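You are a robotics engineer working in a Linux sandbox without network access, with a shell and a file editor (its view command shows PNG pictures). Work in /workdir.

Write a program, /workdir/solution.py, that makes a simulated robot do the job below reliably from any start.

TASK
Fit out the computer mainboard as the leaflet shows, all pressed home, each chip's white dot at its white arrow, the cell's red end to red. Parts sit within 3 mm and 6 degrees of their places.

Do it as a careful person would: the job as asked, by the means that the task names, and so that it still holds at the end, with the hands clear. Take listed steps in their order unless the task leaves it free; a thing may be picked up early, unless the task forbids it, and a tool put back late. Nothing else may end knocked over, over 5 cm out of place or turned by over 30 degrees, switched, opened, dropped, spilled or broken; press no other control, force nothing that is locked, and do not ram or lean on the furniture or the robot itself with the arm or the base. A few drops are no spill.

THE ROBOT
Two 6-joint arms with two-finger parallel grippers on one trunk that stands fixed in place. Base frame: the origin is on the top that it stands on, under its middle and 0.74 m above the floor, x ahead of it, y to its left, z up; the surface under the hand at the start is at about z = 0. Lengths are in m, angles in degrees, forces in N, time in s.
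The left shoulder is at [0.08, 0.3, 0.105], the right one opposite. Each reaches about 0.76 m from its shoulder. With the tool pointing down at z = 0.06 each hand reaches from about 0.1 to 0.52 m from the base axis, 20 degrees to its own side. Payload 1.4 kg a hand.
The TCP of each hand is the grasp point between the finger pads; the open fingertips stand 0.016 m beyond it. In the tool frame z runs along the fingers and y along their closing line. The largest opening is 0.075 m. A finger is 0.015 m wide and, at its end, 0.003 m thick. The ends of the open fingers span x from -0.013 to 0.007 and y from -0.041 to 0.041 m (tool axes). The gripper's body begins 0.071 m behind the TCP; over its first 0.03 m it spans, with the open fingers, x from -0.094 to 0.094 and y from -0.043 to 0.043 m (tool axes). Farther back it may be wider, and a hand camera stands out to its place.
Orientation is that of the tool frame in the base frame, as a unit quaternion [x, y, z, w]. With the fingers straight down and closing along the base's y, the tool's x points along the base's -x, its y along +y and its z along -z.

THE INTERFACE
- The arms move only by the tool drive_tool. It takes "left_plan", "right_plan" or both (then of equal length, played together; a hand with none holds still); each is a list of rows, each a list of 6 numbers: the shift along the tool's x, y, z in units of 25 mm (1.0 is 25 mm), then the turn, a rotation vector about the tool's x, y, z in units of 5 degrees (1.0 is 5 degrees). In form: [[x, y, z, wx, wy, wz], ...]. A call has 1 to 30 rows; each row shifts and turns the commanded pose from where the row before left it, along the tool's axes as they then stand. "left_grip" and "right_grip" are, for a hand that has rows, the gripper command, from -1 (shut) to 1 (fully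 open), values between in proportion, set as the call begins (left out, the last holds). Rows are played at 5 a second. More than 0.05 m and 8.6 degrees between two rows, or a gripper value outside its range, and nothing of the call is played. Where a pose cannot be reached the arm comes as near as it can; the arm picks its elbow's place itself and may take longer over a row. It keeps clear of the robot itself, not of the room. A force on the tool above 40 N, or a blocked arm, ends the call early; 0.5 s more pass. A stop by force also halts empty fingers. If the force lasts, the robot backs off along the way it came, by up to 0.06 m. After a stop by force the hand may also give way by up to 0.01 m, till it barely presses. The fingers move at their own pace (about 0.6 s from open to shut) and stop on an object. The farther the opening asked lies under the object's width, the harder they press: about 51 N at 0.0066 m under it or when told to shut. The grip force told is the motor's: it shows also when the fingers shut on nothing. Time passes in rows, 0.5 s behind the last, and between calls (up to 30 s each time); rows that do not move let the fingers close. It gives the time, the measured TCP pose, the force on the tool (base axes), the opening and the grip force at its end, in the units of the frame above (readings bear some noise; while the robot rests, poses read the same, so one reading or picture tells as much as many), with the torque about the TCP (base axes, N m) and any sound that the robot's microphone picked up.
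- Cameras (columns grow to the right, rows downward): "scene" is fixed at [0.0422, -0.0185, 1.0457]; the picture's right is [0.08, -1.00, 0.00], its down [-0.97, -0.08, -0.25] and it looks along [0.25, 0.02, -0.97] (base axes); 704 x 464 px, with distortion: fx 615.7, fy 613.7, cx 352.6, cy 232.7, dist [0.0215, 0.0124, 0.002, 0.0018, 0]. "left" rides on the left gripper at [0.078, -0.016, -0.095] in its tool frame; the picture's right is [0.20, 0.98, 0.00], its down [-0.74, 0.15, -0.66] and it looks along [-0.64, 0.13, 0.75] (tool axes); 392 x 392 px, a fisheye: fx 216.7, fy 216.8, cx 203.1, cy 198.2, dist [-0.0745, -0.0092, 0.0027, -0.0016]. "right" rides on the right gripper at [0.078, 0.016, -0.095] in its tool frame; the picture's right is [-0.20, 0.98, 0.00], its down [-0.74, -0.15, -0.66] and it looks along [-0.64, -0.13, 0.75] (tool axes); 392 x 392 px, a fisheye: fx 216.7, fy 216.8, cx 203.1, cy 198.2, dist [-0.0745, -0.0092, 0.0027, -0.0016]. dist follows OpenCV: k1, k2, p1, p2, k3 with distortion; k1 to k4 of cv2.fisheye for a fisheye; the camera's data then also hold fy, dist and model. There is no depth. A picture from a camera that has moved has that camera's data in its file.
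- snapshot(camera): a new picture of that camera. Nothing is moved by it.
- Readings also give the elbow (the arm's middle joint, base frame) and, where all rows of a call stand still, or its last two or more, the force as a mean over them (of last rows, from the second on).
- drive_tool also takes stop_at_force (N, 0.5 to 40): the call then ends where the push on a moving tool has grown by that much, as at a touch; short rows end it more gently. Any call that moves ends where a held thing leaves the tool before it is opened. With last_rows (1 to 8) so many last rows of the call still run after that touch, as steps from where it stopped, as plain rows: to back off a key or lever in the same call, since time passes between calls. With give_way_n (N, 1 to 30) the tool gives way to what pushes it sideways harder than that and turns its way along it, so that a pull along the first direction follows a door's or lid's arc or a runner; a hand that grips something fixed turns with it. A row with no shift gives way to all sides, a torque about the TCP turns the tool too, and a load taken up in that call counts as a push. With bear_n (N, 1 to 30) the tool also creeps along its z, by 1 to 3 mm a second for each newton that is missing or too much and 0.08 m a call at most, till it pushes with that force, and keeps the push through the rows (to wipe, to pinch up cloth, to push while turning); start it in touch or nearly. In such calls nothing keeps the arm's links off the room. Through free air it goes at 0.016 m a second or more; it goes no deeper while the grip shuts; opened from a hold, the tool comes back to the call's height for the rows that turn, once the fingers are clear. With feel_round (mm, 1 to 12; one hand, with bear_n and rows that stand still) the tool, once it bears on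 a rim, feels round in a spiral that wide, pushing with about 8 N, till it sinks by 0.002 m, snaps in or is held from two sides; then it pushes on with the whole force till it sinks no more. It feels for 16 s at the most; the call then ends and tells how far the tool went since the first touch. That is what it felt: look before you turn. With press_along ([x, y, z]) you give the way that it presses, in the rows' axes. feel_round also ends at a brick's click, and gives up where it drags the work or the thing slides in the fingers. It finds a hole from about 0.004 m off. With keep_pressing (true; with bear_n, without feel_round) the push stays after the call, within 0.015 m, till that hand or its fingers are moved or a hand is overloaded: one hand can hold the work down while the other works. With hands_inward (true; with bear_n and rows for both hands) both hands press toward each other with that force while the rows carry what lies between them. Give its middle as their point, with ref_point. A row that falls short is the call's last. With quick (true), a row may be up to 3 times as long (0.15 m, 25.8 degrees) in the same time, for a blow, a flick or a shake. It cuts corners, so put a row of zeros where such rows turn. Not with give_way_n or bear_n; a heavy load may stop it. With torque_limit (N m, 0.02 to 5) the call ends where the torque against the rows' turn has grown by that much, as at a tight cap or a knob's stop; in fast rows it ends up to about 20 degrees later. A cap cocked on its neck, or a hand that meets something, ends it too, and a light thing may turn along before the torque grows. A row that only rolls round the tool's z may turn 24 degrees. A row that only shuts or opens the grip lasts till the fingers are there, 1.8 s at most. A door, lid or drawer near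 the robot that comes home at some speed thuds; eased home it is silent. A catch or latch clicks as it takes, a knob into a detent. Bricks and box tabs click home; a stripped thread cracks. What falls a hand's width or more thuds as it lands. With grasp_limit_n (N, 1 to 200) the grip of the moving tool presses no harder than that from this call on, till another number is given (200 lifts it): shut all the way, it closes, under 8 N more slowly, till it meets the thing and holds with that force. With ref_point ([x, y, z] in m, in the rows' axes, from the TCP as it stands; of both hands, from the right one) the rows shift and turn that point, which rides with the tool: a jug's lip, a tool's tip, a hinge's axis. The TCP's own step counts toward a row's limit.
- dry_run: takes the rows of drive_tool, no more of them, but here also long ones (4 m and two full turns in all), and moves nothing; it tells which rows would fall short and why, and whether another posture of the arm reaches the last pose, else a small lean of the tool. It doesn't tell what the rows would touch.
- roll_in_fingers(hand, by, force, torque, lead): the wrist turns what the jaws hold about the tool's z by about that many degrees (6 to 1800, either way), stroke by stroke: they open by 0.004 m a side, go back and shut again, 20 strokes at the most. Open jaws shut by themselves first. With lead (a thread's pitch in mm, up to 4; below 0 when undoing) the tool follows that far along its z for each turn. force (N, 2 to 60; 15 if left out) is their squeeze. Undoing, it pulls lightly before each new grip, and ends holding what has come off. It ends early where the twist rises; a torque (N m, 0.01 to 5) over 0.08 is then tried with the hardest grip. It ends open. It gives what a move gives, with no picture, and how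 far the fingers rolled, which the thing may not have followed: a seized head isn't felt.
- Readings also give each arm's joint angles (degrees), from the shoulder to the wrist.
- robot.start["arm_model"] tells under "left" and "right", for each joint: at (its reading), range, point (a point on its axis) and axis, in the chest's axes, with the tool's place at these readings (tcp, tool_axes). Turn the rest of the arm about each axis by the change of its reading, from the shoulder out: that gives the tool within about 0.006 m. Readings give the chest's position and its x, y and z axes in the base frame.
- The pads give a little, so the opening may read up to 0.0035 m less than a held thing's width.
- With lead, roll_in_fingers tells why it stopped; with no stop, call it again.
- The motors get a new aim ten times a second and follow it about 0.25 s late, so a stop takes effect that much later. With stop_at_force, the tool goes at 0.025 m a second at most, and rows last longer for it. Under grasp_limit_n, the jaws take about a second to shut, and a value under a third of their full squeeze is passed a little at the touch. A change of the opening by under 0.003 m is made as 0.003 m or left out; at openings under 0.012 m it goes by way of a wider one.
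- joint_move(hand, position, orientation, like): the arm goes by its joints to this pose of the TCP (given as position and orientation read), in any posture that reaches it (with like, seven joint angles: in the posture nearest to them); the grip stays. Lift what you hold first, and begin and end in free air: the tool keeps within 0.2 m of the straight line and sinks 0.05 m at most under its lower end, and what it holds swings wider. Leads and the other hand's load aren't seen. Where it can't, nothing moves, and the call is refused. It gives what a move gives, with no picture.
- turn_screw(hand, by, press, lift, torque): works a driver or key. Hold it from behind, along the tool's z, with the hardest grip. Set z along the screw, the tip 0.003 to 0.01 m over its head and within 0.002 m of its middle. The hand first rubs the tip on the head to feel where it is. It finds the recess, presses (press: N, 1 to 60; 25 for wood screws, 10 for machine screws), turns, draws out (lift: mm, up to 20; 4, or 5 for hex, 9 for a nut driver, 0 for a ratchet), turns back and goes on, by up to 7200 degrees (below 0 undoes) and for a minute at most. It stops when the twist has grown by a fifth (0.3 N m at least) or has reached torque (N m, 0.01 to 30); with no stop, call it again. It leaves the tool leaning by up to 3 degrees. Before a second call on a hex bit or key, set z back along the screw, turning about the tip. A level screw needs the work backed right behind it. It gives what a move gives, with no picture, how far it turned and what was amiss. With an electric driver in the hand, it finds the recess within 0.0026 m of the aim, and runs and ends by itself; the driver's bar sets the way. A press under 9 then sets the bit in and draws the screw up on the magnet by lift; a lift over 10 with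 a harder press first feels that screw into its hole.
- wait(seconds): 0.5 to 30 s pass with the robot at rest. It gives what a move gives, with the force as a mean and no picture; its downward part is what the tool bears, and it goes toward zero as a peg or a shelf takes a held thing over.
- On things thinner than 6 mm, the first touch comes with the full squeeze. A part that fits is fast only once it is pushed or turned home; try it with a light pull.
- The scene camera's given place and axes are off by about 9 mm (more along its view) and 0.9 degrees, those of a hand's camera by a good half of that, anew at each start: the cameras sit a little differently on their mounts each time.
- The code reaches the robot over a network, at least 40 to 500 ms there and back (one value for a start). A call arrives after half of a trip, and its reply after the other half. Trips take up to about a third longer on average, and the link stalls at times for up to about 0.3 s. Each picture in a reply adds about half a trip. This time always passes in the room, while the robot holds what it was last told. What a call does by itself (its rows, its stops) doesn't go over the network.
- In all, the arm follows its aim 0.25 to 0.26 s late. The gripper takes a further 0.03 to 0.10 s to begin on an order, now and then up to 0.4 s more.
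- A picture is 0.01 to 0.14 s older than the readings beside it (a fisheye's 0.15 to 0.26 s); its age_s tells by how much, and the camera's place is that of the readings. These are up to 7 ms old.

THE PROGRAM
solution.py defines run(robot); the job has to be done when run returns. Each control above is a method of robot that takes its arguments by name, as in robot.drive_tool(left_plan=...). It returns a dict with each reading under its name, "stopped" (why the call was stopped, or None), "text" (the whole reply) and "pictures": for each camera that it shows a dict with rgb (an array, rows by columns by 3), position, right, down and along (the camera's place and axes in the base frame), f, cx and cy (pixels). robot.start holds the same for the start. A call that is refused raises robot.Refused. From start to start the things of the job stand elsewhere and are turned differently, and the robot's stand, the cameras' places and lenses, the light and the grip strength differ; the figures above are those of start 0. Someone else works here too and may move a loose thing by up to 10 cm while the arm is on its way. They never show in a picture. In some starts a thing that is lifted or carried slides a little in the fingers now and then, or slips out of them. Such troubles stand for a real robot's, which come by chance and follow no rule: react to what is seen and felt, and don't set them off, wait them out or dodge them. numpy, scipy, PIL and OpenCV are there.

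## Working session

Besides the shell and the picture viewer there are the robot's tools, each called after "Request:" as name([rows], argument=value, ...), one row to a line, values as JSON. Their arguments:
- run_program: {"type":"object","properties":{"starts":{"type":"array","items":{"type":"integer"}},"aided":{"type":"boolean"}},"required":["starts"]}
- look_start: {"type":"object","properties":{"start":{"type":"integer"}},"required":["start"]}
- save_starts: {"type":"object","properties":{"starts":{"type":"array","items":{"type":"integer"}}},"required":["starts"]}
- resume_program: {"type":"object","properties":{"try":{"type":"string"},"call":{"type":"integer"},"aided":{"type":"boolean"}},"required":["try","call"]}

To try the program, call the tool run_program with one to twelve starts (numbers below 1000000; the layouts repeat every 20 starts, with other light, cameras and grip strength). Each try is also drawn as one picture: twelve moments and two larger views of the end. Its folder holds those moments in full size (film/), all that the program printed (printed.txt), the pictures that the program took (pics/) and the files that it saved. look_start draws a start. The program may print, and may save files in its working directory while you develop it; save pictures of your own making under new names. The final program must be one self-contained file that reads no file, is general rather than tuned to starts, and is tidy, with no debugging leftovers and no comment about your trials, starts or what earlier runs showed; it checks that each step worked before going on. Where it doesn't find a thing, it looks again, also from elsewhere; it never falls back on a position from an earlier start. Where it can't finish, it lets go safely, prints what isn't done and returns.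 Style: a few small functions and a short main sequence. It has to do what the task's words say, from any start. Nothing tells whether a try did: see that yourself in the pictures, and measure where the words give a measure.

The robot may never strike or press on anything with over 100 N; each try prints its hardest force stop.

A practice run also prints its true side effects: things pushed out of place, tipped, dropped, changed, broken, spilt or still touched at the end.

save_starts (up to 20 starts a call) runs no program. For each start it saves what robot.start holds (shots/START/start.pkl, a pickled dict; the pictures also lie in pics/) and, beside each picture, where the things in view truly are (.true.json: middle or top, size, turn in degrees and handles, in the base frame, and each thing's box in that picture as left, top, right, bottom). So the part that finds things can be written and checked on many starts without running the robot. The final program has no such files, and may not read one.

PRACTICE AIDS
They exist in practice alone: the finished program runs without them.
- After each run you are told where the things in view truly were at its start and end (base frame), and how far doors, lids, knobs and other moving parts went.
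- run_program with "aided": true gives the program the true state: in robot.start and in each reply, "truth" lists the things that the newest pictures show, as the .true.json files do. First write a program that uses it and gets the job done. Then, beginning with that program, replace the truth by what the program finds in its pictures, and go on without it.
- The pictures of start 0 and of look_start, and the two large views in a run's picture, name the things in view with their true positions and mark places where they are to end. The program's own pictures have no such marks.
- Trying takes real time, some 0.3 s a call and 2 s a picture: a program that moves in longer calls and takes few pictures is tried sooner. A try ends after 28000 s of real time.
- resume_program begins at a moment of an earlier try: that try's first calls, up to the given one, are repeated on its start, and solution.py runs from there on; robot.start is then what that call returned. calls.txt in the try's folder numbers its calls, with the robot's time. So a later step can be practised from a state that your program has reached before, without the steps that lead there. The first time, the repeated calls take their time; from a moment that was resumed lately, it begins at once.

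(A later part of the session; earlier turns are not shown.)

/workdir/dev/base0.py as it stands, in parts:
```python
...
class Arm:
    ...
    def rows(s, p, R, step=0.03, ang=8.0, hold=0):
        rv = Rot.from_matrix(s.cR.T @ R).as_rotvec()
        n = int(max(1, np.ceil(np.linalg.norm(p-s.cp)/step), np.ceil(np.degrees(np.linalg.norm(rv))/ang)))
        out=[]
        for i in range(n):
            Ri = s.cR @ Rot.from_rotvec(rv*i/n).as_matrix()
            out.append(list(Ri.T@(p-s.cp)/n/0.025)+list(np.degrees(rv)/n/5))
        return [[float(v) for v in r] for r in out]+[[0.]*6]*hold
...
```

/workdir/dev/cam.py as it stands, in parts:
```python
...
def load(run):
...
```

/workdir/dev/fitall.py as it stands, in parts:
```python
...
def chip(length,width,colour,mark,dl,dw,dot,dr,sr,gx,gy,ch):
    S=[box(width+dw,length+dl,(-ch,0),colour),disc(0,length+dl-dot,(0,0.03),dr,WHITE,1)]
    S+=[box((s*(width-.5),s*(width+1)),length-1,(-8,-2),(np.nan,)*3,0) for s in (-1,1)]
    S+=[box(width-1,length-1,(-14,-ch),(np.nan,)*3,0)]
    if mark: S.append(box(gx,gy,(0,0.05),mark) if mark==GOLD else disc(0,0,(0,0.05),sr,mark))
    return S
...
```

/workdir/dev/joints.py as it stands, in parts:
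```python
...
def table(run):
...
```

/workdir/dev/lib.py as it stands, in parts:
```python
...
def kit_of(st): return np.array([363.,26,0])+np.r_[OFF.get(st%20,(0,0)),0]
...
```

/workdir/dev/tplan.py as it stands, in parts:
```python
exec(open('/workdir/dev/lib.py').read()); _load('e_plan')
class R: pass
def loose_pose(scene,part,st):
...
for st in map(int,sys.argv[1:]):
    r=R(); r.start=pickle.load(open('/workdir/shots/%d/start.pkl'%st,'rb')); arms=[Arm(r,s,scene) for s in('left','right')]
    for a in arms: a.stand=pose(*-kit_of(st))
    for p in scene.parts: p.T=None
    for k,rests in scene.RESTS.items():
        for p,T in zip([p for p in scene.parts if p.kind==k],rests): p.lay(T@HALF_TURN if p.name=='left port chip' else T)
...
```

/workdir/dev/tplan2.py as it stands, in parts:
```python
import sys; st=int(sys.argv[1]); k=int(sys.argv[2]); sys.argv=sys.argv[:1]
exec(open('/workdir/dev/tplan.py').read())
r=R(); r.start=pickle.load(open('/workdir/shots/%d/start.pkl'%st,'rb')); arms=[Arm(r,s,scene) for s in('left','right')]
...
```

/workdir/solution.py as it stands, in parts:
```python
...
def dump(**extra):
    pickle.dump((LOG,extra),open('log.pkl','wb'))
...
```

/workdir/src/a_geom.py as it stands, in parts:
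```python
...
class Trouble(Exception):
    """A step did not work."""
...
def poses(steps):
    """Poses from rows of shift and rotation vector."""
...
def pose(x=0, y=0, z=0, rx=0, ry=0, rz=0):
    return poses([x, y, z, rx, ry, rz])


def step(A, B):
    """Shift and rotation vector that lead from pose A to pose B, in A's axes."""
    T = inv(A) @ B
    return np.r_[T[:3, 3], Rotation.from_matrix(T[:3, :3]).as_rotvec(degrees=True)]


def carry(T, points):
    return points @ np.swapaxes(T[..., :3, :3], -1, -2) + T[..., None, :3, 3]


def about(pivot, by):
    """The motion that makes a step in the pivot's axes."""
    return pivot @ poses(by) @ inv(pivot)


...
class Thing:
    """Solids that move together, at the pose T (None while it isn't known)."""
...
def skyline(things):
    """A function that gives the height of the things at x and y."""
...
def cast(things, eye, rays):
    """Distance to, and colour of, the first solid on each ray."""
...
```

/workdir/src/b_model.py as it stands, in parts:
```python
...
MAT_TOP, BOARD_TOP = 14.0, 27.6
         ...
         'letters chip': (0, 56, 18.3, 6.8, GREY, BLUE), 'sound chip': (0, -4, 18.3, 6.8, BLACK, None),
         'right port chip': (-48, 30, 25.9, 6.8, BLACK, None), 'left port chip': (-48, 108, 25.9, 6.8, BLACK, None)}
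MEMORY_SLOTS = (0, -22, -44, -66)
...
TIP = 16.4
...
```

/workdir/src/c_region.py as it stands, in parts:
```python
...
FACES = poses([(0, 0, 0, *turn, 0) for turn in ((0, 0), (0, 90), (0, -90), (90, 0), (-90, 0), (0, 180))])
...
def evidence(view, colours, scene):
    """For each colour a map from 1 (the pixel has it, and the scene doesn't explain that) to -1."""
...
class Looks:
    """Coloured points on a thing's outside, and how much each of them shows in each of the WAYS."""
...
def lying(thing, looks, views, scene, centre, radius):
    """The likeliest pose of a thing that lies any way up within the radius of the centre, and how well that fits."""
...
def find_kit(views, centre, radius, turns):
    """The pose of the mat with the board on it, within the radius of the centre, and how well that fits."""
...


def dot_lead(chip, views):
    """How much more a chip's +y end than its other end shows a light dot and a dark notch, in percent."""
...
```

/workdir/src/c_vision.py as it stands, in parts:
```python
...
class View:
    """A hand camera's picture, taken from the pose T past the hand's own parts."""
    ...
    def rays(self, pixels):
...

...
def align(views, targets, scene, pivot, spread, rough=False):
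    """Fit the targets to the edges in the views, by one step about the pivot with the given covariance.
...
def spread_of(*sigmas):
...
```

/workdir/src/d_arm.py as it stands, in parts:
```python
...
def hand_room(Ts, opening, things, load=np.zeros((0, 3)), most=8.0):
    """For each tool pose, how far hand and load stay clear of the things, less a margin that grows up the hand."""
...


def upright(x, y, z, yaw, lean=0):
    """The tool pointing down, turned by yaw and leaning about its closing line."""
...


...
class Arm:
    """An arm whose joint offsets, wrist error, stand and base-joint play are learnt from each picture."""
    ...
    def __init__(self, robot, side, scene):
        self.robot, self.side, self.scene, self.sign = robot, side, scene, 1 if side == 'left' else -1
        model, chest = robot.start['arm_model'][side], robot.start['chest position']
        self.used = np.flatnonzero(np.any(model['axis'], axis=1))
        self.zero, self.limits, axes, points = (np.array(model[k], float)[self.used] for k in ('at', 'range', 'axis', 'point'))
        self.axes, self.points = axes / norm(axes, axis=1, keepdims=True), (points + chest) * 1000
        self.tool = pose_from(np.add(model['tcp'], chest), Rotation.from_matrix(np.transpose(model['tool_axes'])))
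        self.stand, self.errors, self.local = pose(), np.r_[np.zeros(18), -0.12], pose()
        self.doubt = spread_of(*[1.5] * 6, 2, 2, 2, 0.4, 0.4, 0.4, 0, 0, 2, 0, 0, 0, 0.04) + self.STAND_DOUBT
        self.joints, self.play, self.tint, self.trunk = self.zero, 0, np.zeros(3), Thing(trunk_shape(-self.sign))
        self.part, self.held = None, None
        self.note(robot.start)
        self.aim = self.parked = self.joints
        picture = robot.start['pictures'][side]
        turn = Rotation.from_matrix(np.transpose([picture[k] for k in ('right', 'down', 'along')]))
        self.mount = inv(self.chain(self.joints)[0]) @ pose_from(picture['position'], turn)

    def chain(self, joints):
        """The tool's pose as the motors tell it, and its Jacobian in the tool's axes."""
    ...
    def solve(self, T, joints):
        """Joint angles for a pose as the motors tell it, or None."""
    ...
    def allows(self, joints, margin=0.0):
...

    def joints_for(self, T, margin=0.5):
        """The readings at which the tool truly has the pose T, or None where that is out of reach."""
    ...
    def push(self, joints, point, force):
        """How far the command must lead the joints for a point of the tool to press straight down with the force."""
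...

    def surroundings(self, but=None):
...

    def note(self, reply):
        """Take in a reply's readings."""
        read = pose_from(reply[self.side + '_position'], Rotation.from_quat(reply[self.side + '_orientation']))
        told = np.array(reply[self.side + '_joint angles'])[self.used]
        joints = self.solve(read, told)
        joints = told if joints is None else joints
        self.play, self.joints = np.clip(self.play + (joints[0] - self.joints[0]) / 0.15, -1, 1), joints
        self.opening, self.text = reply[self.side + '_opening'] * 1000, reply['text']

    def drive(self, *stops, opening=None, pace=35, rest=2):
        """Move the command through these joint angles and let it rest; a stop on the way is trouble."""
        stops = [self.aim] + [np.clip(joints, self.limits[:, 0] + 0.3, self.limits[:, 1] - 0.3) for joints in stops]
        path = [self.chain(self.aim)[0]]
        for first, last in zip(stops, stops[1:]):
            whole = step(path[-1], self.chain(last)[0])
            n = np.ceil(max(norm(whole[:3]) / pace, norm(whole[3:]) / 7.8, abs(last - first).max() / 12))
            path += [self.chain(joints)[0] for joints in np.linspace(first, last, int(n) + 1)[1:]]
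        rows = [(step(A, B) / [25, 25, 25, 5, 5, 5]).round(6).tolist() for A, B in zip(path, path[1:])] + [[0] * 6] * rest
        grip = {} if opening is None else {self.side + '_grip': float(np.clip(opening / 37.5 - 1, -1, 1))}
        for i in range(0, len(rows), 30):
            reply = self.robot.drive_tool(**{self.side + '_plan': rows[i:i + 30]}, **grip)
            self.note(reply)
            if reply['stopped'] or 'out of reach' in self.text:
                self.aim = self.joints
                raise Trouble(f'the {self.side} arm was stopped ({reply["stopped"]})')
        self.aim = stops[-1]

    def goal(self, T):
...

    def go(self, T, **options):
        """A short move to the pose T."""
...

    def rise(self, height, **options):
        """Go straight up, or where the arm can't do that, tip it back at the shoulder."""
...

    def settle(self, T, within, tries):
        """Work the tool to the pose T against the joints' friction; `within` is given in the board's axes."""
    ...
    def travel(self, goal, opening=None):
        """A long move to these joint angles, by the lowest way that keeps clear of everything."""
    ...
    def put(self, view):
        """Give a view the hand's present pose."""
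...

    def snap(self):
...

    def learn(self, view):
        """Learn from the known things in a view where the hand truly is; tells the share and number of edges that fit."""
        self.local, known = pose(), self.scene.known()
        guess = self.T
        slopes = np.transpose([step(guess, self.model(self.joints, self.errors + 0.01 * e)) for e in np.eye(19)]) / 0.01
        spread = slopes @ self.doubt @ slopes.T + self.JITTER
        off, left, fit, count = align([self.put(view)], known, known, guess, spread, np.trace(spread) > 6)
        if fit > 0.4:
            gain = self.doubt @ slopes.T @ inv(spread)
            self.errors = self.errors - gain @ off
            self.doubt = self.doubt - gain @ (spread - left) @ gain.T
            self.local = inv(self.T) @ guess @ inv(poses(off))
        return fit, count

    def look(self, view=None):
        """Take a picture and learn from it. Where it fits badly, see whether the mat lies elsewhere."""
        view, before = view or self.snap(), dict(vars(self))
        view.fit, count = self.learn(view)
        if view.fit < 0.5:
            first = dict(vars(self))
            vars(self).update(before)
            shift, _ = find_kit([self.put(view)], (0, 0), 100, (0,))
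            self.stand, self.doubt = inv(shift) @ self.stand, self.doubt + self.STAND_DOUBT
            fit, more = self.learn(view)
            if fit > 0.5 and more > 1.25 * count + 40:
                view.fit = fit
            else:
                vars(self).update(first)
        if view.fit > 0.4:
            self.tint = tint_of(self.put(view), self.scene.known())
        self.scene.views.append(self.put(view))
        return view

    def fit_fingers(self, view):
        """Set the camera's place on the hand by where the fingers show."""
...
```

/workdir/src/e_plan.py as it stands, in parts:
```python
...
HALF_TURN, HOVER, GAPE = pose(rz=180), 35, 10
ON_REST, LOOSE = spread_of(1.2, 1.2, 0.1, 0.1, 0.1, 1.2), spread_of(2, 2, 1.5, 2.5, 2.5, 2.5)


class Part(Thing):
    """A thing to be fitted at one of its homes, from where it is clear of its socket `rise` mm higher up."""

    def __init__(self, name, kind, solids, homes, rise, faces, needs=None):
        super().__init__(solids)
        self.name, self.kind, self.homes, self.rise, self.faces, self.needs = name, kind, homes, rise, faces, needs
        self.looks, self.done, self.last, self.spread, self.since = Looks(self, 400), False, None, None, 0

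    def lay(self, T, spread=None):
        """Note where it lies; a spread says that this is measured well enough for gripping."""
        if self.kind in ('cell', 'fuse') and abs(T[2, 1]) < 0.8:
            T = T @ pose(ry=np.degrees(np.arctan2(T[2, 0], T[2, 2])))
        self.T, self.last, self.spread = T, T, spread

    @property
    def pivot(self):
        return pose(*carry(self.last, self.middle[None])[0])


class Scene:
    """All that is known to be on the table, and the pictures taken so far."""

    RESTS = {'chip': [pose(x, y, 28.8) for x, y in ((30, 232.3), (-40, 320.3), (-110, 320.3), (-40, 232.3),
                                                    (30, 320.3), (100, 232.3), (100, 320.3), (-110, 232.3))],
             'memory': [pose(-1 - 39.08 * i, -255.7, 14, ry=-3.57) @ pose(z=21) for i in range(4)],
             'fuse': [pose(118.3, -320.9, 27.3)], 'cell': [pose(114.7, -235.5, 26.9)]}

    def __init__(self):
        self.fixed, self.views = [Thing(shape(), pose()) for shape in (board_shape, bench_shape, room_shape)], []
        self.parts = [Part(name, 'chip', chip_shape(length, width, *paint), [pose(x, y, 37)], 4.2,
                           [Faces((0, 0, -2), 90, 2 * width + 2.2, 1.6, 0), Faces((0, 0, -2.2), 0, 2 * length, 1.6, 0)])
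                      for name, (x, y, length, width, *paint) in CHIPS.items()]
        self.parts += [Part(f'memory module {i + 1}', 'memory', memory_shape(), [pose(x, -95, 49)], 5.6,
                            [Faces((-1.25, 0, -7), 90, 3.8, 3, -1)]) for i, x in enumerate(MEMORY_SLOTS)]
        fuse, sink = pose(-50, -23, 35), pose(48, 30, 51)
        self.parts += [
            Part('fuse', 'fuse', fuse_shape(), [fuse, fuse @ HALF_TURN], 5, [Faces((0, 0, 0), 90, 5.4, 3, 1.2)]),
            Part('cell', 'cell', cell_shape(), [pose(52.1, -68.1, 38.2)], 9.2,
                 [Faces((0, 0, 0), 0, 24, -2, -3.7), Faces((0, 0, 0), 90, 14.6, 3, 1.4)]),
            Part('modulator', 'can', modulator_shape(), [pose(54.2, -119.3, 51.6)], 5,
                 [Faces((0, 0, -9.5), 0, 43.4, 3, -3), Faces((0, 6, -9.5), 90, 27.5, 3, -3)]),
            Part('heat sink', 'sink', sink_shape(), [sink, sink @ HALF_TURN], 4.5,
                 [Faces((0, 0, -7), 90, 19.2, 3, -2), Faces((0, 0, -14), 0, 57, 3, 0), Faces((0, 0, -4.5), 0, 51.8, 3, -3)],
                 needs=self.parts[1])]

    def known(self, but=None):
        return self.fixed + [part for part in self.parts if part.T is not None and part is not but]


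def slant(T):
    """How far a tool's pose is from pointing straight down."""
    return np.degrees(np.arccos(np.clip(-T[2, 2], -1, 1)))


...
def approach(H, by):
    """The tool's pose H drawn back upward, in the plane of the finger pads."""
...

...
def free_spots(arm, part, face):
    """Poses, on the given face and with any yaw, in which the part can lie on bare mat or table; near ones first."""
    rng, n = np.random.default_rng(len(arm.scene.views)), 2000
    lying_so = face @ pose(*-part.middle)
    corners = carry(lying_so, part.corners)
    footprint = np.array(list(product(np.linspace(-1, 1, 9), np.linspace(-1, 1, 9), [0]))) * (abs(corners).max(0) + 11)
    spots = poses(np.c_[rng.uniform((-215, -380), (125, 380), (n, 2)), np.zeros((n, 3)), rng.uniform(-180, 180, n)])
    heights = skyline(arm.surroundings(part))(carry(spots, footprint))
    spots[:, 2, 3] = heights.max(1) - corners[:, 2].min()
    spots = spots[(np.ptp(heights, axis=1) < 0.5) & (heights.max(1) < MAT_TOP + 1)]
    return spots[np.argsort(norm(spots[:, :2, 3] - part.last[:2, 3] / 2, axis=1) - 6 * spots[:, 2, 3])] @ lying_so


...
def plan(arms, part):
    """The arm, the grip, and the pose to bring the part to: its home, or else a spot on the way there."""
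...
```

```bash
cd /workdir; cat > src/f_job.py <<'E'
# ---------------------------------------------------------------- looking around

def park(arm):
    if abs(arm.aim - arm.parked).max() > 0.5:
        arm.travel(arm.parked)


def bring(arm, joints, opening=None):
    """Move an arm a long way, after the other one has made room."""
    for other in arm.scene.arms:
        if other is not arm:
            park(other)
    arm.travel(joints, opening)


def go_to_see(arms, target, height, yaw=0):
    """Hold a hand that high over the target, turned by about that yaw from its reach; gives the arm, or None."""
    ways = [(arm, target[:2] - carry(arm.stand, arm.points)[0, :2]) for arm in arms]
    for lean, turn, (arm, way) in product((0, -12, 12, -24, -36), (0, 25, -25, 50, -50), sorted(ways, key=lambda w: norm(w[1]))):
        T = upright(*target, np.degrees(np.arctan2(way[1], way[0])) + yaw + turn, lean) @ pose(-12, 0, -height)
        joints = arm.joints_for(T, 3)
        if joints is not None and hand_room(T[None], 75, arm.surroundings(), most=16.0)[0] > 9:
            bring(arm, joints, 75)
            return arm
    return None


def views_of(arms, sights):
    """Pictures of the sights, each given as x, y, z, the hand's height above that and its yaw."""
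    arms_there = (go_to_see(arms, np.array(sight[:3], float), *sight[3:]) for sight in sights)
    return [arm.look() for arm in arms_there if arm]


def quality_of(part, Ts, views, scene):
    """How well the colours in the views bear out each of these poses of a part, from -1 to 1."""
    return part.looks.quality(np.array(Ts), views, [evidence(view, part.looks.colours, scene.known(part)) for view in views])


def find_board(scene):
    """Find the mat from where the arms stand, then let each arm learn its errors over the board."""
    for lift, swing in ((0, 0), (10, 0), (10, 20)):
        for arm in scene.arms:
            arm.drive(arm.parked + [arm.sign * swing, -lift, 0, 0, 0, 0], opening=75)
        kit, quality = find_kit([arm.snap() for arm in scene.arms], (360, 0), 200, (0,))
        if quality > 0.15:
            break
    else:
        raise Trouble('the board is not in sight')
    for arm in scene.arms:
        arm.stand = inv(kit)
    for arm in scene.arms:
        for x, y in ((0, 200), (-40, 240), (40, 180)):
            if go_to_see([arm], np.array([x, arm.sign * y, MAT_TOP]), 105) and arm.fit_fingers(arm.snap()):
                break
        views = views_of([arm], [(0, arm.sign * 95, BOARD_TOP, 85, 0), (-15, arm.sign * 75, BOARD_TOP, 62, -60 * arm.sign)])
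        if max([view.fit for view in views], default=0) < 0.45:
            raise Trouble('the board is not recognised')


def heed_dot(chip, views):
    """Turn a chip's pose round if the pictures show its dot at the other end."""
    chip.views = chip.views + views
    if chip.kind == 'chip' and dot_lead(chip, chip.views) < -1.5:
        chip.lay(chip.T @ HALF_TURN, chip.spread)


def sort_out(scene, kind, views):
    """Tell which of the parts of a kind lies on which rest, and which way round."""
    parts, rests = [part for part in scene.parts if part.kind == kind], np.array(RESTS[kind])
    for part in parts:
        part.T = None
    fits = np.array([quality_of(part, [*rests, *rests @ HALF_TURN], views, scene).reshape(2, -1) for part in parts])
    for i, j in zip(*linear_sum_assignment(fits.max(1), maximize=True)):
        if fits[i, :, j].max() > 0.1:
            parts[i].lay(rests[j] @ HALF_TURN if fits[i, 1, j] > fits[i, 0, j] + 0.05 else rests[j], ON_REST)
            heed_dot(parts[i], views)


def survey(scene):
    """Find the board, what lies on the rests beside it, and roughly where the other parts lie."""
    for kind, rests in RESTS.items():
        for part, rest in zip([part for part in scene.parts if part.kind == kind], rests):
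            part.lay(rest, ON_REST)
    find_board(scene)
    right = views_of(scene.arms[1:], [(x, y, MAT_TOP, 95, yaw) for x, y, yaw in (
        (-150, -130, 0), (-130, -250, 0), (-70, -360, 0), (10, -260, 0), (60, -370, 0), (125, -280, 0))])
    left = views_of(scene.arms[:1], [(x, y, 28, 75, 0) for x, y in ((55, 270), (-25, 300), (-85, 270))])
    for kind in RESTS:
        sort_out(scene, kind, left if kind == 'chip' else right)
    for part in scene.parts:
        if part.kind not in RESTS:
            T, quality = lying(part, part.looks, right, scene.known(), np.array([0, -270]), 220)
            if quality > 0.15:
                part.lay(T)


def inspect(scene, part, T):
    """Look closely from three sides at what may be the part; tells whether it is."""
    before, middle = part.last, carry(T, part.middle[None])[0]
    part.lay(T)
    views = views_of(scene.arms, [(*middle, 68, yaw) for yaw in (-60, 0, 60)])
    T, quality = lying(part, part.looks, views, scene.known(part), middle, 30)
    if part.kind == 'chip' and before is not None and T[:3, 1] @ before[:3, 1] < 0:
        T = T @ HALF_TURN
    part.lay(T)
    off, _, fit, _ = align(views, [part], scene.known(), part.pivot, LOOSE)
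    if quality < 0.25 or fit < 0.35:
        part.T, part.last = None, before
        return False
    part.lay(about(part.pivot, off) @ T, LOOSE)
    part.views = []
    heed_dot(part, views)
    return True


def hunt(scene, part):
    """Find a part: first where it was last seen, then farther and farther from there."""
    if part.T is not None and inspect(scene, part, part.T):
        return
    near = [] if part.last is None else [part.last[:2, 3]]
    places = np.array(list(product((-160, -30, 100), range(-375, 400, 125))), float)
    tried = []
    for place in near + sorted(places, key=lambda place: norm(place - (near[0] if near else (0, -300)))):
        views = views_of(scene.arms, [(*place, MAT_TOP, 105, 0)])
        if views:
            T, quality = lying(part, part.looks, views, scene.known(), place, 105)
            if quality > 0.25 and all(norm(T[:3, 3] - other) > 20 for other in tried):
                tried.append(T[:3, 3])
                if inspect(scene, part, T):
                    return
    raise Trouble('it is nowhere to be seen')


# ---------------------------------------------------------------- handling

def hover(arm, H, opening=None):
    """Bring the tool to a safe height over the pose H."""
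    heights = (arm.joints_for(approach(H, height), 1.5) for height in (HOVER, 27, 20))
    bring(arm, next((joints for joints in heights if joints is not None), arm.goal(H)), opening)


def recheck(arm, part, planned):
    """Look at a part that is about to be gripped, and correct its pose."""
    view = arm.look()
    off = align([view], [part], arm.scene.known(), part.pivot, part.spread)[0]
    part.lay(about(part.pivot, off) @ part.T, part.spread)
    if quality_of(part, [part.T], [view], arm.scene)[0] < 0.05:
        part.T = None
        raise Trouble('it no longer lies where it was seen')
    heed_dot(part, [view])
    if norm(carry(part.T, part.corners) - carry(planned, part.corners), axis=1).max() > 5:
        raise Trouble('it lies otherwise than it seemed')


def holds(arm, width):
    return max(width - 4, 1) < arm.opening < width + 1


def pick(arm, part, grip):
    planned = part.T
    hover(arm, part.T @ grip.T, max(45, grip.width + GAPE))
    recheck(arm, part, planned)
    arm.go(approach(part.T @ grip.T, 16), opening=grip.width + GAPE)
    recheck(arm, part, planned)
    H = part.T @ grip.T
    arm.settle(approach(H, 6), (1.2, 1.2, 2, 2, 2, 2), 3)
    arm.settle(H, (0.9, 0.9, 0.5, 2, 2, 1.5), 7)
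    arm.drive(opening=0, rest=4)
    arm.part, arm.width, part.T = part, grip.width, None
    arm.held = poses(step(arm.T, H) * [1, 0, 1, 0, 1, 0]) @ inv(grip.T)
    if not holds(arm, grip.width):
        release(arm)
        raise Trouble('the fingers missed it')
    arm.rise(HOVER)


def release(arm):
    part, arm.part = arm.part, None
    part.lay(arm.T @ arm.held)
    arm.drive(opening=max(arm.width, arm.opening) + GAPE - 1, rest=3)
    arm.rise(30)


def look_at_load(arm):
    """Learn where the hand is, and how the part sits in its fingers."""
    part, scene = arm.part, arm.scene
    if not holds(arm, arm.width):
        arm.part, part.last = None, pose(*(part.last[:3, 3] + arm.T[:3, 3]) / 2) @ pose(*-part.last[:3, 3]) @ part.last
        raise Trouble('it slipped out of the fingers')
    view = copy(arm.look())
    *view.hand, load = view.hand
    pads = arm.T @ pose(z=TIP - 4)
    firm, slid = (align([view], [load], scene.known() + [load], pads, spread, rough)
                  for spread, rough in ((spread_of(0.7, 0.4, 0.6, 0.4, 1.2, 0.5), False), (spread_of(3, 0.4, 2, 0.4, 6, 0.5), True)))
    off, _, fit, _ = slid if slid[3] > 1.2 * firm[3] + 4 else firm
    if fit > 0.3:
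        arm.held = inv(arm.T) @ about(pads, off) @ load.T


def press(arm, T):
    """Lower the held part to the pose T and press it straight down, harder and harder till it snaps in."""
    arm.drive(arm.goal(T @ inv(arm.held)) + arm.aim - arm.joints, pace=3, rest=1)
    start, snapped = arm.aim, 'snap' in arm.text
    for force in (9, 18, 27):
        arm.drive(start + arm.push(arm.joints, arm.held[:3, 3], force), pace=4)
        snapped |= 'snap' in arm.text
        if snapped and force > 10:
            break
    arm.drive(arm.joints, pace=10, rest=1)
    return snapped


def insert(arm, part, home):
    def over(height, x=0, y=0):
        return pose(x, y, height) @ home @ inv(arm.held)

    hover(arm, over(0))
    for nudge in ((0, 0), (0, 0), (1, 0), (-1, 0), (0, 1.2), (0, -1.2)):
        arm.go(over(part.rise + 10))
        look_at_load(arm)
        arm.settle(over(part.rise + 4), (1, 1, 1.5, 1.5, 1.5, 1), 3)
        look_at_load(arm)
        arm.settle(over(part.rise + 1.8, *nudge), (0.35, 0.45, 1.2, 1, 1, 0.5), 9)
        if press(arm, pose(*nudge, 1) @ home):
            break
    else:
        raise Trouble('it does not snap in')
    release(arm)
    part.lay(home)
    if quality_of(part, [home], [arm.look()], arm.scene)[0] < -0.15:
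        part.T = None
        raise Trouble('it is not in its place')
    part.done, part.spread = True, ON_REST


def put_down(arm, T):
    hover(arm, T @ inv(arm.held))
    look_at_load(arm)
    arm.go(pose(z=10) @ T @ inv(arm.held))
    arm.settle(pose(z=5) @ T @ inv(arm.held), (0.7, 0.7, 1.5, 2, 2, 1), 4)
    arm.settle(pose(z=0.8) @ T @ inv(arm.held), (1, 1, 0.8, 3, 3, 3), 4)
    release(arm)


def back_off(arm, origin):
    """After trouble: lift the hand, and lay back what it still holds."""
    try:
        arm.rise(15)
        if arm.part:
            put_down(arm, origin)
    except Trouble:
        if arm.part:
            release(arm)


def advance(scene, part):
    """Bring a part home, or a step nearer to it."""
    if part.T is None or part.spread is None:
        hunt(scene, part)
    origin, (arm, grip, target) = part.T, plan(scene.arms, part)
    try:
        pick(arm, part, grip)
        if any(target is home for home in part.homes):
            insert(arm, part, target)
        else:
            put_down(arm, target)
    except Trouble:
        back_off(arm, origin)
        raise


def attempt(subject, action, *arguments):
    """Tells whether the action went without trouble."""
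    try:
        action(*arguments)
        return True
    except Trouble as trouble:
        print(f'{subject}: {trouble}')
        return False


def run(robot):
    scene = Scene()
    scene.arms = [Arm(robot, side, scene) for side in ('left', 'right')]
    if attempt('survey', survey, scene):
        for part in scene.parts * 2:
            for _ in range(5):
                if not part.done and (part.needs is None or part.needs.done):
                    attempt(part.name, advance, scene, part)
    for arm in scene.arms:
        attempt('parking', park, arm)
    missing = [part.name for part in scene.parts if not part.done]
    print('Not fitted: ' + ', '.join(missing) if missing else 'All parts are fitted.')
E
python - <<'E'
s=open('/workdir/src/e_plan.py').read()
a=s.index("    RESTS = {"); b=s.index("    def __init__(self):\n        self.fixed")
s=s[:a]+s[b:]
s=s.replace("""class Part(Thing):""","""class Part(Thing):""").replace("""spread_of(2, 2, 1.5, 2.5, 2.5, 2.5)
""","""spread_of(2, 2, 1.5, 2.5, 2.5, 2.5)
# how the mat's rests and racks hold a part of each kind
RESTS = {'chip': [pose(x, y, 28.8) for x, y in ((30, 232.3), (-40, 320.3), (-110, 320.3), (-40, 232.3),
                                                (30, 320.3), (100, 232.3), (100, 320.3), (-110, 232.3))],
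         'memory': [pose(-1 - 39.08 * i, -255.7, 14, ry=-3.57) @ pose(z=21) for i in range(4)],
         'fuse': [pose(118.3, -320.9, 27.3)], 'cell': [pose(114.7, -235.5, 26.9)]}
""")
s=s.replace("self.last, self.spread, self.since = Looks(self, 400), False, None, None, 0","self.last, self.spread, self.views = Looks(self, 400), False, None, None, []")
s=s.replace('''"""All that is known to be on the table, and the pictures taken so far."""''','''"""All that is known to be on the table."""''')
s=s.replace("self.fixed, self.views = [Thing(shape(), pose()) for shape in (board_shape, bench_shape, room_shape)], []","self.fixed, self.arms = [Thing(shape(), pose()) for shape in (board_shape, bench_shape, room_shape)], []\n        self.rng = np.random.default_rng(0)")
s=s.replace("rng, n = np.random.default_rng(len(arm.scene.views)), 2000","rng, n = arm.scene.rng, 2000")
s=s.replace("""part is not but]
""","""part is not but]

    def landmarks(self):
        return self.fixed + [part for part in self.parts if part.T is not None and part.spread is not None]
""")
open('/workdir/src/e_plan.py','w').write(s)
s=open('/workdir/src/d_arm.py').read()
s=s.replace("""        self.scene.views.append(self.put(view))
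        return view
""","""        return self.put(view)
""")
s=s.replace("""        self.local, known = pose(), self.scene.known()
        guess = self.T
""","""        self.local = pose()
        guess = self.T
""").replace("align([self.put(view)], known, known, guess, spread, np.trace(spread) > 6)","align([self.put(view)], self.scene.landmarks(), self.scene.known(), guess, spread,\n                                      np.trace(spread) > 6)")
s=s.replace("self.part, self.held = None, None","self.part, self.held, self.width = None, None, 0")
s=s.replace("""            reply = self.robot.drive_tool(**{self.side + '_plan': rows[i:i + 30]}, **grip)
""","""            try:
                reply = self.robot.drive_tool(**{self.side + '_plan': rows[i:i + 30]}, **grip)
            except self.robot.Refused as refusal:
                self.aim = angles[min(i, len(angles) - 1)]
                raise Trouble(f'a move was refused ({refusal})')
""")
a=s.index("        path = [self.chain(self.aim)[0]]"); b=s.index("        rows = [(step(A, B)")
s=s[:a]+"""        angles = [self.aim]
        for first, last in zip(stops, stops[1:]):
            whole = step(self.chain(first)[0], self.chain(last)[0])
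            n = np.ceil(max(norm(whole[:3]) / pace, norm(whole[3:]) / 7.8, abs(last - first).max() / 12))
            angles += list(np.linspace(first, last, int(n) + 1)[1:])
        path = [self.chain(joints)[0] for joints in angles]
"""+s[b:]
open('/workdir/src/d_arm.py','w').write(s)
E
sed -i 's/scene.RESTS/RESTS/' dev/tplan.py
echo 'cd /workdir; cat src/a_geom.py src/b_model.py src/c_vision.py src/c_region.py src/d_arm.py src/e_plan.py src/f_job.py "$@" > solution.py' > mk.sh
cat > dev/wrap.py <<'E'


# ======== development logging
import pickle, time, traceback
np.set_printoptions(precision=2, suppress=True, linewidth=200)
LOG, VIEWS, EVENTS, STATE = [], [], [], dict(tag='', truth={}, t=0)
_F = open('trace.txt', 'w')
def say(*a):
    print('[%d %.0fs]' % (len(LOG), STATE['t']), *a, file=_F, flush=True)
class Rec:
    def __init__(s, robot): s.robot = robot; s.start = robot.start; s.Refused = robot.Refused
    def __getattr__(s, name):
        def call(**kw):
            r = getattr(s.robot, name)(**kw); LOG.append((name, kw, {k: v for k, v in r.items() if k != 'pictures'})); STATE['t'] = r.get('time', STATE['t'])
            x = extra_text(r)
            if x and name != 'snapshot': say('   TEXT', x[:200])
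            return r
        return call
def extra_text(r):
    return ' | '.join(l for l in r['text'].split('\n') if l and not l.startswith(('time', 'left_', 'right_', 'chest', 'left joints', 'right joints', 'stops so far')))
def hook(owner, name):
    def deco(f):
        g = globals() if owner is None else None
        old = g[name] if g else getattr(owner, name)
        new = lambda *a, **k: f(old, *a, **k)
        if g: g[name] = new
        else: setattr(owner, name, new)
    return deco
def brief(T): return '(%.1f %.1f %.1f yaw %.0f tilt %.0f)' % (*T[:3, 3], np.degrees(np.arctan2(-T[0, 1], T[1, 1])), np.degrees(np.arccos(min(1, abs(T[2, 2])))) if T[2, 2] < -0.5 and 0 else np.degrees(np.arccos(np.clip(T[2, 2], -1, 1))))
def world_miss(A, B): return (step(A, B).reshape(2, 3) @ A[:3, :3].T).ravel()
@hook(Arm, 'look')
def _(old, arm, view=None):
    T, st, t = arm.T, arm.stand, time.process_time(); v = old(arm, view)
    say('  look %d %s' % (len(VIEWS), arm.side[0]), arm.T[:3, 3].round(), 'corr', world_miss(T, arm.T).round(1), 'fit %.2f' % v.fit, 'RESTAND' + brief(arm.stand @ inv(st)) if arm.stand is not st else '', 'cpu %.1f' % (time.process_time() - t))
    VIEWS.append(dict(rgb=v.rgb.astype(np.uint8), T=v.T, tool=arm.T, open=arm.opening, fit=v.fit, count=0, tag=STATE['tag'], f=v.focal, c=v.centre, bend=v.bend, tint=v.tint, side=arm.side, call=len(LOG), stand=arm.stand,
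                      parts={p.name: p.T for p in arm.scene.parts}, load=(arm.part.name, arm.held) if arm.part else None, joints=arm.joints))
    return v
@hook(Arm, 'settle')
def _(old, arm, T, within, tries):
    n = len(LOG); r = old(arm, T, within, tries); say('  settle n=%d' % (len(LOG) - n), world_miss(T, arm.T), 'lag', arm.aim - arm.joints); return r
@hook(Arm, 'fit_fingers')
def _(old, arm, view):
    m = arm.mount; r = old(arm, view); say('fingers', r, (arm.mount @ inv(m))[:3, 3]); return r
@hook(Arm, 'drive')
def _(old, arm, *a, **k):
    try: return old(arm, *a, **k)
    finally:
        if STATE.get('press') is not None:
            r = LOG[-1][2]; say('   press', world_miss(STATE['press'], arm.T @ arm.held), 'F', np.array(r.get(arm.side + '_mean force', r[arm.side + '_ft_force'])).round(1), 'o %.1f' % arm.opening)
@hook(None, 'press')
def _(old, arm, T):
    STATE['press'] = pose(z=-1) @ T
    try: return old(arm, T)
    finally: STATE['press'] = None
@hook(None, 'look_at_load')
def _(old, arm):
    h = arm.held; STATE['al'] = []; old(arm); say('  in hand', step(pose(), pose(z=4 - TIP) @ arm.held @ inv(h) @ pose(z=TIP - 4)), STATE['al'][-2:], 'o %.1f' % arm.opening)
@hook(None, 'align')
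def _(old, *a, **k):
    r = old(*a, **k); STATE.setdefault('al', []).append('%.2f/%d' % r[2:]); return r
@hook(None, 'recheck')
def _(old, arm, part, planned):
    T = part.T
    try: old(arm, part, planned)
    finally: say('  recheck', world_miss(T, part.last), STATE['al'][-1], 'q', STATE.get('q'))
@hook(None, 'quality_of')
def _(old, part, Ts, *a):
    r = STATE['q'] = old(part, Ts, *a)
    if len(Ts) > 1 or part.spread is None: say('  quality', part.name, r)
    return r
@hook(None, 'lying')
def _(old, part, *a):
    t = time.process_time(); r = old(part, *a); say('  lying', part.name, brief(r[0] @ pose(*part.middle)), 'q %.2f cpu %.1f' % (r[1], time.process_time() - t)); return r
@hook(None, 'inspect')
def _(old, scene, part, T):
    r = old(scene, part, T); say(' inspect', r, STATE['al'][-1], brief(part.T @ pose(*part.middle)) if r else ''); return r
@hook(None, 'dot_lead')
def _(old, chip, views):
    r = old(chip, views)
    if abs(r) < 30: say('  dot', chip.name, '%.1f' % r)
    return r
@hook(None, 'find_kit')
def _(old, *a):
    r = old(*a); say('  kit', brief(r[0]), '%.2f' % r[1]); return r
@hook(None, 'plan')
def _(old, arms, part):
    t = time.process_time(); arm, g, T = r = old(arms, part)
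    say('PLAN', part.name, arm.side, 'from', brief(part.T), 'to', brief(T), 'w %.0f slant %.0f/%.0f yaw %.0f tip %.1f cpu %.1f' % (g.width, slant(part.T @ g.T), slant(T @ g.T), np.degrees(np.arctan2(-(T @ g.T)[0, 1], (T @ g.T)[1, 1])), (g.T @ [0, 0, TIP, 1])[2], time.process_time() - t)); return r
@hook(None, 'pick')
def _(old, arm, part, grip):
    try: old(arm, part, grip)
    finally: say(' picked o %.1f' % arm.opening)
@hook(None, 'attempt')
def _(old, subject, action, *a):
    STATE['tag'] = subject; say('=====', subject)
    def inner(*b):
        try: action(*b)
        except Trouble as e: say('TROUBLE', e); raise Trouble('%s [%d]' % (e, len(LOG)))
    return old(subject, inner, *a)
@hook(None, 'run')
def _(old, robot):
    try: old(Rec(robot))
    except Exception: print(traceback.format_exc()[-1500:])
    finally:
        print('calls', len(LOG), 'looks', len(VIEWS), 'time %.0f cpu %.0f' % (STATE['t'], time.process_time()), 'presses', sum('   press' in l and 0 for l in []))
        pickle.dump((LOG, VIEWS), open('log.pkl', 'wb'))
E
cat > dev/fake.py <<'E'
# a crude stand-in: flat-colour pictures, ideal grips, snaps when near home
import sys,os,pickle,json
st=int(sys.argv[1]); TROUBLE=sys.argv[2:]; sys.argv=sys.argv[:1]
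exec(open('/workdir/dev/tplan.py').read())
os.makedirs('/workdir/tmp/fake%d'%st,exist_ok=True); os.chdir('/workdir/tmp/fake%d'%st)
sys.path.insert(0,'/workdir'); import solution as S
rng=np.random.default_rng(st)
class Fake:
    class Refused(Exception): pass
    def __init__(s):
        s.start=pickle.load(open('/workdir/shots/%d/start.pkl'%st,'rb')); s.r=dict(s.start); s.pics=dict(s.start['pictures']); s.t=0
        s.arms={k:Arm(s,k,scene) for k in ('left','right')}; s.cmd={}
        for k,a in s.arms.items(): a.stand=pose(*-kit_of(st)); a.errors[:6]=rng.normal(size=6)*[.7,.5,.5,1,1,1]; a.errors[18]=0; s.cmd[k]=a.chain(a.joints)[0]; a.mount=pose(*rng.normal(size=3)*2)@a.mount
        for k,rests in RESTS.items():
            for p,T in zip([p for p in scene.parts if p.kind==k],rests): p.lay(T@HALF_TURN if p.name=='left port chip' else T)
        for p in scene.parts[-2:]: p.lay(loose_pose(scene,p,st))
    def drop(s,p,T):
        F=min(FACES,key=lambda F:-F[2,:3]@T[2,:3]); T=T@about(pose(*p.middle),np.r_[0,0,0,np.degrees(np.cross(F[2,:3],T[2,:3]))])
        P=carry(T,np.vstack([p.looks.points,p.corners])); T[2,3]+=(skyline(scene.known(p))(P)-P[:,2]).max(); p.lay(T)
    def drive_tool(s,**kw):
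        text=''
        for k,a in s.arms.items():
            if k+'_plan' not in kw: continue
            assert 1<=len(kw[k+'_plan'])<=30
            if k+'_grip' in kw:
                want=37.5*(kw[k+'_grip']+1); tip=(a.T@[0,0,TIP-2,1])[:3]
                if want<1 and not a.part:
                    a.opening=0
                    for p in scene.parts:
                        for f in p.faces:
                            if p.T is not None and norm(carry(p.T,np.array([f.middle]))[0]-tip)<7 and abs(p.T[:3,0 if f.yaw else 1]@a.T[:3,1])>.95: a.part,a.held,a.opening,p.T=p,inv(a.T)@p.T,f.width-1.1,None
                elif want>1:
                    if a.part and want>a.opening:
                        p,a.part=a.part,None
                        if p.done: p.lay(p.seat)
                        else: s.drop(p,a.T@a.held)
                    if not a.part: a.opening=want
            for row in kw[k+'_plan']:
                assert norm(row[:3])<=2 and norm(row[3:])<=1.72,row
                s.cmd[k]=s.cmd[k]@poses(np.array(row)*[25,25,25,5,5,5]); q=a.solve(s.cmd[k],a.joints); s.t+=.2
                if not a.allows(q): print('FAKE out of reach',q); continue
                old=a.joints; a.joints=q
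                if a.part:
                    for h in [h for p in scene.parts if p.name[-9:]==a.part.name[-9:] or p.kind==a.part.kind=='memory' for h in p.homes]:
                        if norm((a.T@a.held)[:2,3]-h[:2,3])<25 and (a.T@a.held)[2,3]<h[2,3]:
                            a.joints=old; e=step(h,a.T@a.held)
                            if not a.part.done and abs(e[:2]).max()<2 and abs(e[5])<5: a.part.done,a.part.seat,text=True,h,'heard: snap'
                            break
                if a.joints is q:
                    room=hand_room(a.T[None],a.opening+1,a.surroundings())[0]
                    if room<-1.5: print('FAKE collision',len(S.LOG),k,a.T[:3,3],room)
            if a.part and 'slip' in TROUBLE and not a.part.done and len(kw[k+'_plan'])>8 and a.T[2,3]>70 and a.part.kind!='memory' and rng.random()<.15:
                print('FAKE slip',a.part.name); p,a.part,a.opening=a.part,None,0; s.drop(p,pose(*rng.normal(size=2)*15)@a.T@a.held@pose(rz=rng.normal()*30))
            if 'move' in TROUBLE and len(kw[k+'_plan'])>8 and rng.random()<.05:
                p=rng.choice([p for p in scene.parts if p.T is not None and not p.done and p.kind!='memory'] or [None])
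                if p: print('FAKE move',p.name); s.drop(p,pose(*rng.uniform(-40,40,2))@p.T@pose(rz=rng.normal()*30))
            T=a.chain(a.joints)[0]; s.r[k+'_position']=T[:3,3]/1000; s.r[k+'_orientation']=Rotation.from_matrix(T[:3,:3]).as_quat(); s.r[k+'_joint angles']=np.insert(a.joints,2,0); s.r[k+'_opening']=a.opening/1000
        s.t+=.5
        return dict(s.r,stopped=None,text=text,time=s.t)
    def snapshot(s,camera):
        a=s.arms[camera]; v=a.put(View(s.pics[camera])); g=np.dstack(np.meshgrid(np.arange(392.),np.arange(392.)))
        things=scene.known()+v.hand; im=0
        for d in ((-.25,-.25),(.25,.25)):
            c=cast(things,v.T[:3,3],v.rays(g+d).reshape(-1,3))[1]; im=im+np.nan_to_num(c,nan=110).reshape(392,392,3)/2
        im=cv2.GaussianBlur(im,(0,0),.6)+rng.normal(size=im.shape)*2
        return dict(s.r,text='',time=s.t,pictures={camera:dict(s.pics[camera],rgb=np.clip(im,0,255).astype(np.uint8))})
S.run(Fake()); print('FAKE not home:',[p.name for p in scene.parts if not p.done])
E
sh mk.sh dev/wrap.py; timeout 550 python dev/fake.py 3; head -c 7000 tmp/fake3/trace.txt
```

```text
FAKE collision 52 left [ 30.32 123.09  18.37] -7.304019595460838
FAKE collision 52 left [ 28.4  124.71  15.29] -7.406151159526702
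FAKE collision 52 left [ 26.45 126.33  12.24] -7.6818351227679385
FAKE collision 52 left [ 24.48 127.97   9.24] -7.8578745675895245
FAKE collision 52 left [ 22.48 129.62   6.27] -8.06582121183933
FAKE collision 52 left [ 22.48 129.62   6.27] -8.06582121183933
FAKE collision 52 left [ 22.48 129.62   6.27] -8.06582121183933
FAKE collision 53 left [ 22.48 129.62   6.27] -8.06582121183933
FAKE collision 53 left [ 22.48 129.62   6.27] -8.06582121183933
FAKE collision 54 left [ 22.48 129.62   6.27] -8.13371043788726
FAKE collision 54 left [ 22.48 129.62   6.27] -8.13371043788726
FAKE collision 54 left [ 22.48 129.62   6.27] -8.13371043788726
FAKE collision 55 left [ 22.42 129.66  36.25] -5.441727553850284
FAKE collision 55 left [ 22.42 129.66  36.25] -5.441727553850284
FAKE collision 55 left [ 22.42 129.66  36.25] -5.441727553850284
FAKE collision 116 left [-17.44 131.6   23.56] -7.029104851510449
FAKE collision 116 left [-19.31 133.23  21.  ] -7.112417242529941
FAKE collision 116 left [-21.2  134.88  18.47] -7.360300201642314
FAKE collision 116 left [-23.11 136.53  15.97] -7.441172368078476
FAKE collision 116 left [-25.04 138.2   13.52] -7.433212807216793
FAKE collision 116 left [-25.04 138.2   13.52] -7.433212807216793
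FAKE collision 116 left [-25.04 138.2   13.52] -7.433212807216793
FAKE collision 117 left [-25.04 138.2   13.52] -7.433212807216793
FAKE collision 117 left [-25.04 138.2   13.52] -7.433212807216793
FAKE collision 118 left [-25.04 138.2   13.52] -7.667449726139274
FAKE collision 118 left [-25.04 138.2   13.52] -7.667449726139274
FAKE collision 118 left [-25.04 138.2   13.52] -7.667449726139274
FAKE collision 119 left [-25.08 138.19  43.51] -2.0801045469554635
FAKE collision 119 left [-25.08 138.19  43.51] -2.0801045469554635
FAKE collision 119 left [-25.08 138.19  43.51] -2.0801045469554635
FAKE collision 425 right [30.99  7.92  4.76] -8.19746307539188
FAKE collision 425 right [29.7   6.55  1.35] -8.380298477048981
FAKE collision 425 right [28.4   5.16 -2.02] -8.431264520798885
FAKE collision 425 right [27.07  3.75 -5.37] -8.722907686325232
FAKE collision 425 right [27.07  3.75 -5.37] -8.722907686325232
FAKE collision 425 right [27.07  3.75 -5.37] -8.722907686325232
FAKE collision 426 right [28.79  5.38 -8.31] -8.799561764287121
FAKE collision 426 right [ 30.49   6.99 -11.23] -8.761048324151245
FAKE collision 427 right [ 30.49   6.99 -11.23] -8.761048324151245
FAKE collision 427 right [ 30.49   6.99 -11.23] -8.761048324151245
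FAKE collision 435 right [30.9   7.9   4.88] -8.130859415297232
FAKE collision 435 right [29.62  6.53  1.47] -8.404962167119256
FAKE collision 435 right [28.31  5.15 -1.9 ] -8.562187930708122
FAKE collision 435 right [26.98  3.74 -5.25] -8.764725247427982
FAKE collision 435 right [26.98  3.74 -5.25] -8.764725247427982
FAKE collision 435 right [26.98  3.74 -5.25] -8.764725247427982
FAKE collision 436 right [28.7   5.37 -8.19] -8.79357926811288
FAKE collision 436 right [ 30.4    6.99 -11.11] -8.789558287626482
FAKE collision 437 right [ 30.4    6.99 -11.11] -8.789558287626482
FAKE collision 437 right [ 30.4    6.99 -11.11] -8.789558287626482
FAKE collision 445 right [31.88  7.84  4.81] -8.165749092476318
FAKE collision 445 right [30.58  6.48  1.4 ] -8.403624219908393
FAKE collision 445 right [29.27  5.1  -1.98] -8.489158866396643
FAKE collision 445 right [27.94  3.7  -5.34] -8.775134585630685
FAKE collision 445 right [27.94  3.7  -5.34] -8.775134585630685
FAKE collision 445 right [27.94  3.7  -5.34] -8.775134585630685
FAKE collision 446 right [29.66  5.33 -8.28] -8.804407877995816
FAKE collision 446 right [ 31.37   6.95 -11.21] -8.796280399524376
FAKE collision 447 right [ 31.37   6.95 -11.21] -8.796280399524376
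FAKE collision 447 right [ 31.37   6.95 -11.21] -8.796280399524376
FAKE collision 455 right [30.97  8.93  8.43] -7.907837002319934
FAKE collision 455 right [29.69  7.57  5.01] -8.113804526609867
FAKE collision 455 right [28.39  6.19  1.62] -8.274900686279278
FAKE collision 455 right [27.07  4.79 -1.75] -8.522879670802045
FAKE collision 455 right [25.73  3.37 -5.09] -8.750683880689776
FAKE collision 455 right [25.73  3.37 -5.09] -8.750683880689776
FAKE collision 455 right [25.73  3.37 -5.09] -8.750683880689776
FAKE collision 456 right [27.45  5.01 -8.  ] -8.782720997729172
FAKE collision 456 right [ 29.15   6.64 -10.91] -8.754163528206293
FAKE collision 456 right [ 30.85   8.26 -13.8 ] -8.48180217054222
FAKE collision 457 right [ 30.85   8.26 -13.8 ] -8.48180217054222
FAKE collision 457 right [ 30.85   8.26 -13.8 ] -8.48180217054222
FAKE collision 465 right [30.63  8.71  4.75] -8.182408266565945
FAKE collision 465 right [29.33  7.33  1.34] -8.383044755445408
FAKE collision 465 right [28.01  5.93 -2.05] -8.435975574988221
FAKE collision 465 right [26.67  4.51 -5.41] -8.726213296097518
FAKE collision 465 right [26.67  4.51 -5.41] -8.726213296097518
FAKE collision 465 right [26.67  4.51 -5.41] -8.726213296097518
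FAKE collision 466 right [28.39  6.15 -8.34] -8.79381033461363
FAKE collision 466 right [ 30.1    7.78 -11.26] -8.780033000169665
FAKE collision 467 right [ 30.1    7.78 -11.26] -8.780033000169665
FAKE collision 467 right [ 30.1    7.78 -11.26] -8.780033000169665
FAKE collision 475 right [31.8   7.51  8.4 ] -7.874098924367407
FAKE collision 475 right [30.5   6.14  4.98] -8.075044043880874
FAKE collision 475 right [29.19  4.75  1.59] -8.299148419916927
FAKE collision 475 right [27.85  3.34 -1.77] -8.551831731485048
FAKE collision 475 right [26.5   1.92 -5.11] -8.779639522688583
FAKE collision 475 right [26.5   1.92 -5.11] -8.779639522688583
FAKE collision 475 right [26.5   1.92 -5.11] -8.779639522688583
FAKE collision 476 right [28.23  3.56 -8.01] -8.793930368012147
FAKE collision 476 right [ 29.95   5.18 -10.91] -8.733644897582478
FAKE collision 476 right [ 31.65   6.8  -13.79] -8.492578039038232
FAKE collision 477 right [ 31.65   6.8  -13.79] -8.492578039038232
FAKE collision 477 right [ 31.65   6.8  -13.79] -8.492578039038232
FAKE collision 478 right [31.63  6.79  1.21] -8.329545268477737
FAKE collision 478 right [31.63  6.79  1.21] -8.329545268477737
FAKE collision 478 right [31.63  6.79  1.21] -8.329545268477737
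heat sink: it does not snap in [487]
FAKE collision 510 right [31.07  8.02  4.73] -8.220963265538476
FAKE collision 510 right [29.79  6.65  1.32] -8.348401697781544
FAKE collision 510 right [28.49  5.27 -2.05] -8.396741140155516
FAKE collision 510 right [27.17  3.86 -5.41] -8.758855267223636
FAKE collision 510 right [27.17  3.86 -5.41] -8.758855267223636
FAKE collision 510 right [27.17  3.86 -5.41] -8.758855267223636
FAKE collision 511 right [28.88  5.49 -8.34] -8.78398272498165
FAKE collision 511 right [ 30.58   7.1  -11.27] -8.793255498343841
FAKE collision 512 right [ 30.58   7.1  -11.27] -8.793255498343841
FAKE collision 512 right [ 30.58   7.1  -11.27] -8.793255498343841
FAKE collision 520 right [31.03  8.05  4.84] -8.153326288075236
FAKE collision 520 right [29.74  6.69  1.43] -8.425087693688324
FAKE collision 520 right [28.44  5.31 -1.94] -8.514580126845777
FAKE collision 520 right [27.13  3.91 -5.29] -8.787408223228764
FAKE collision 520 right [27.13  3.91 -5.29] -8.787408223228764
FAKE collision 520 right [27.13  3.91 -5.29] -8.787408223228764
FAKE collision 521 right [28.83  5.54 -8.23] -8.788776731896824
FAKE collision 521 right [ 30.53   7.15 -11.16] -8.756698222813062
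FAKE collision 522 right [ 30.53   7.15 -11.16] -8.756698222813062
FAKE collision 522 right [ 30.53   7.15 -11.16] -8.756698222813062
FAKE collision 530 right [32.    8.05  4.78] -8.197632018770763
FAKE collision 530 right [30.71  6.7   1.37] -8.371724029211947
FAKE collision 530 right [29.41  5.32 -2.01] -8.452337308957496
FAKE collision 530 right [28.09  3.93 -5.37] -8.738358434888529
FAKE collision 530 right [28.09  3.93 -5.37] -8.738358434888529
FAKE collision 530 right [28.09  3.93 -5.37] -8.738358434888529
FAKE collision 531 right [29.8   5.55 -8.32] -8.775122639723001
FAKE collision 531 right [ 31.51   7.17 -11.26] -8.78189276671664
FAKE collision 532 right [ 31.51   7.17 -11.26] -8.78189276671664
FAKE collision 532 right [ 31.51   7.17 -11.26] -8.78189276671664
FAKE collision 540 right [29.85  7.83  5.01] -8.109905982295698
FAKE collision 540 right [28.57  6.46  1.62] -8.285292814944992
FAKE collision 540 right [27.26  5.07 -1.75] -8.532409824961228
FAKE collision 540 right [25.93  3.67 -5.09] -8.75879704297129
FAKE collision 540 right [25.93  3.67 -5.09] -8.75879704297129
FAKE collision 540 right [25.93  3.67 -5.09] -8.75879704297129
FAKE collision 541 right [27.64  5.3  -8.02] -8.757421672087427
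FAKE collision 541 right [ 29.34   6.92 -10.93] -8.78810177567601
FAKE collision 541 right [ 31.03   8.53 -13.83] -8.438256021198352
FAKE collision 542 right [ 31.03   8.53 -13.83] -8.438256021198352
FAKE collision 542 right [ 31.03   8.53 -13.83] -8.438256021198352
FAKE collision 550 right [30.85  9.04  4.76] -8.191832210432697
FAKE collision 550 right [29.56  7.68  1.35] -8.374865904694534
FAKE collision 550 right [28.26  6.29 -2.04] -8.44651633838719
FAKE collision 550 right [26.93  4.88 -5.39] -8.727921997767652
FAKE collision 550 right [26.93  4.88 -5.39] -8.727921997767652
FAKE collision 550 right [26.93  4.88 -5.39] -8.727921997767652
FAKE collision 551 right [28.64  6.52 -8.34] -8.770260425339126
FAKE collision 551 right [ 30.34   8.15 -11.27] -8.790564571549178
FAKE collision 552 right [ 30.34   8.15 -11.27] -8.790564571549178
FAKE collision 552 right [ 30.34   8.15 -11.27] -8.790564571549178
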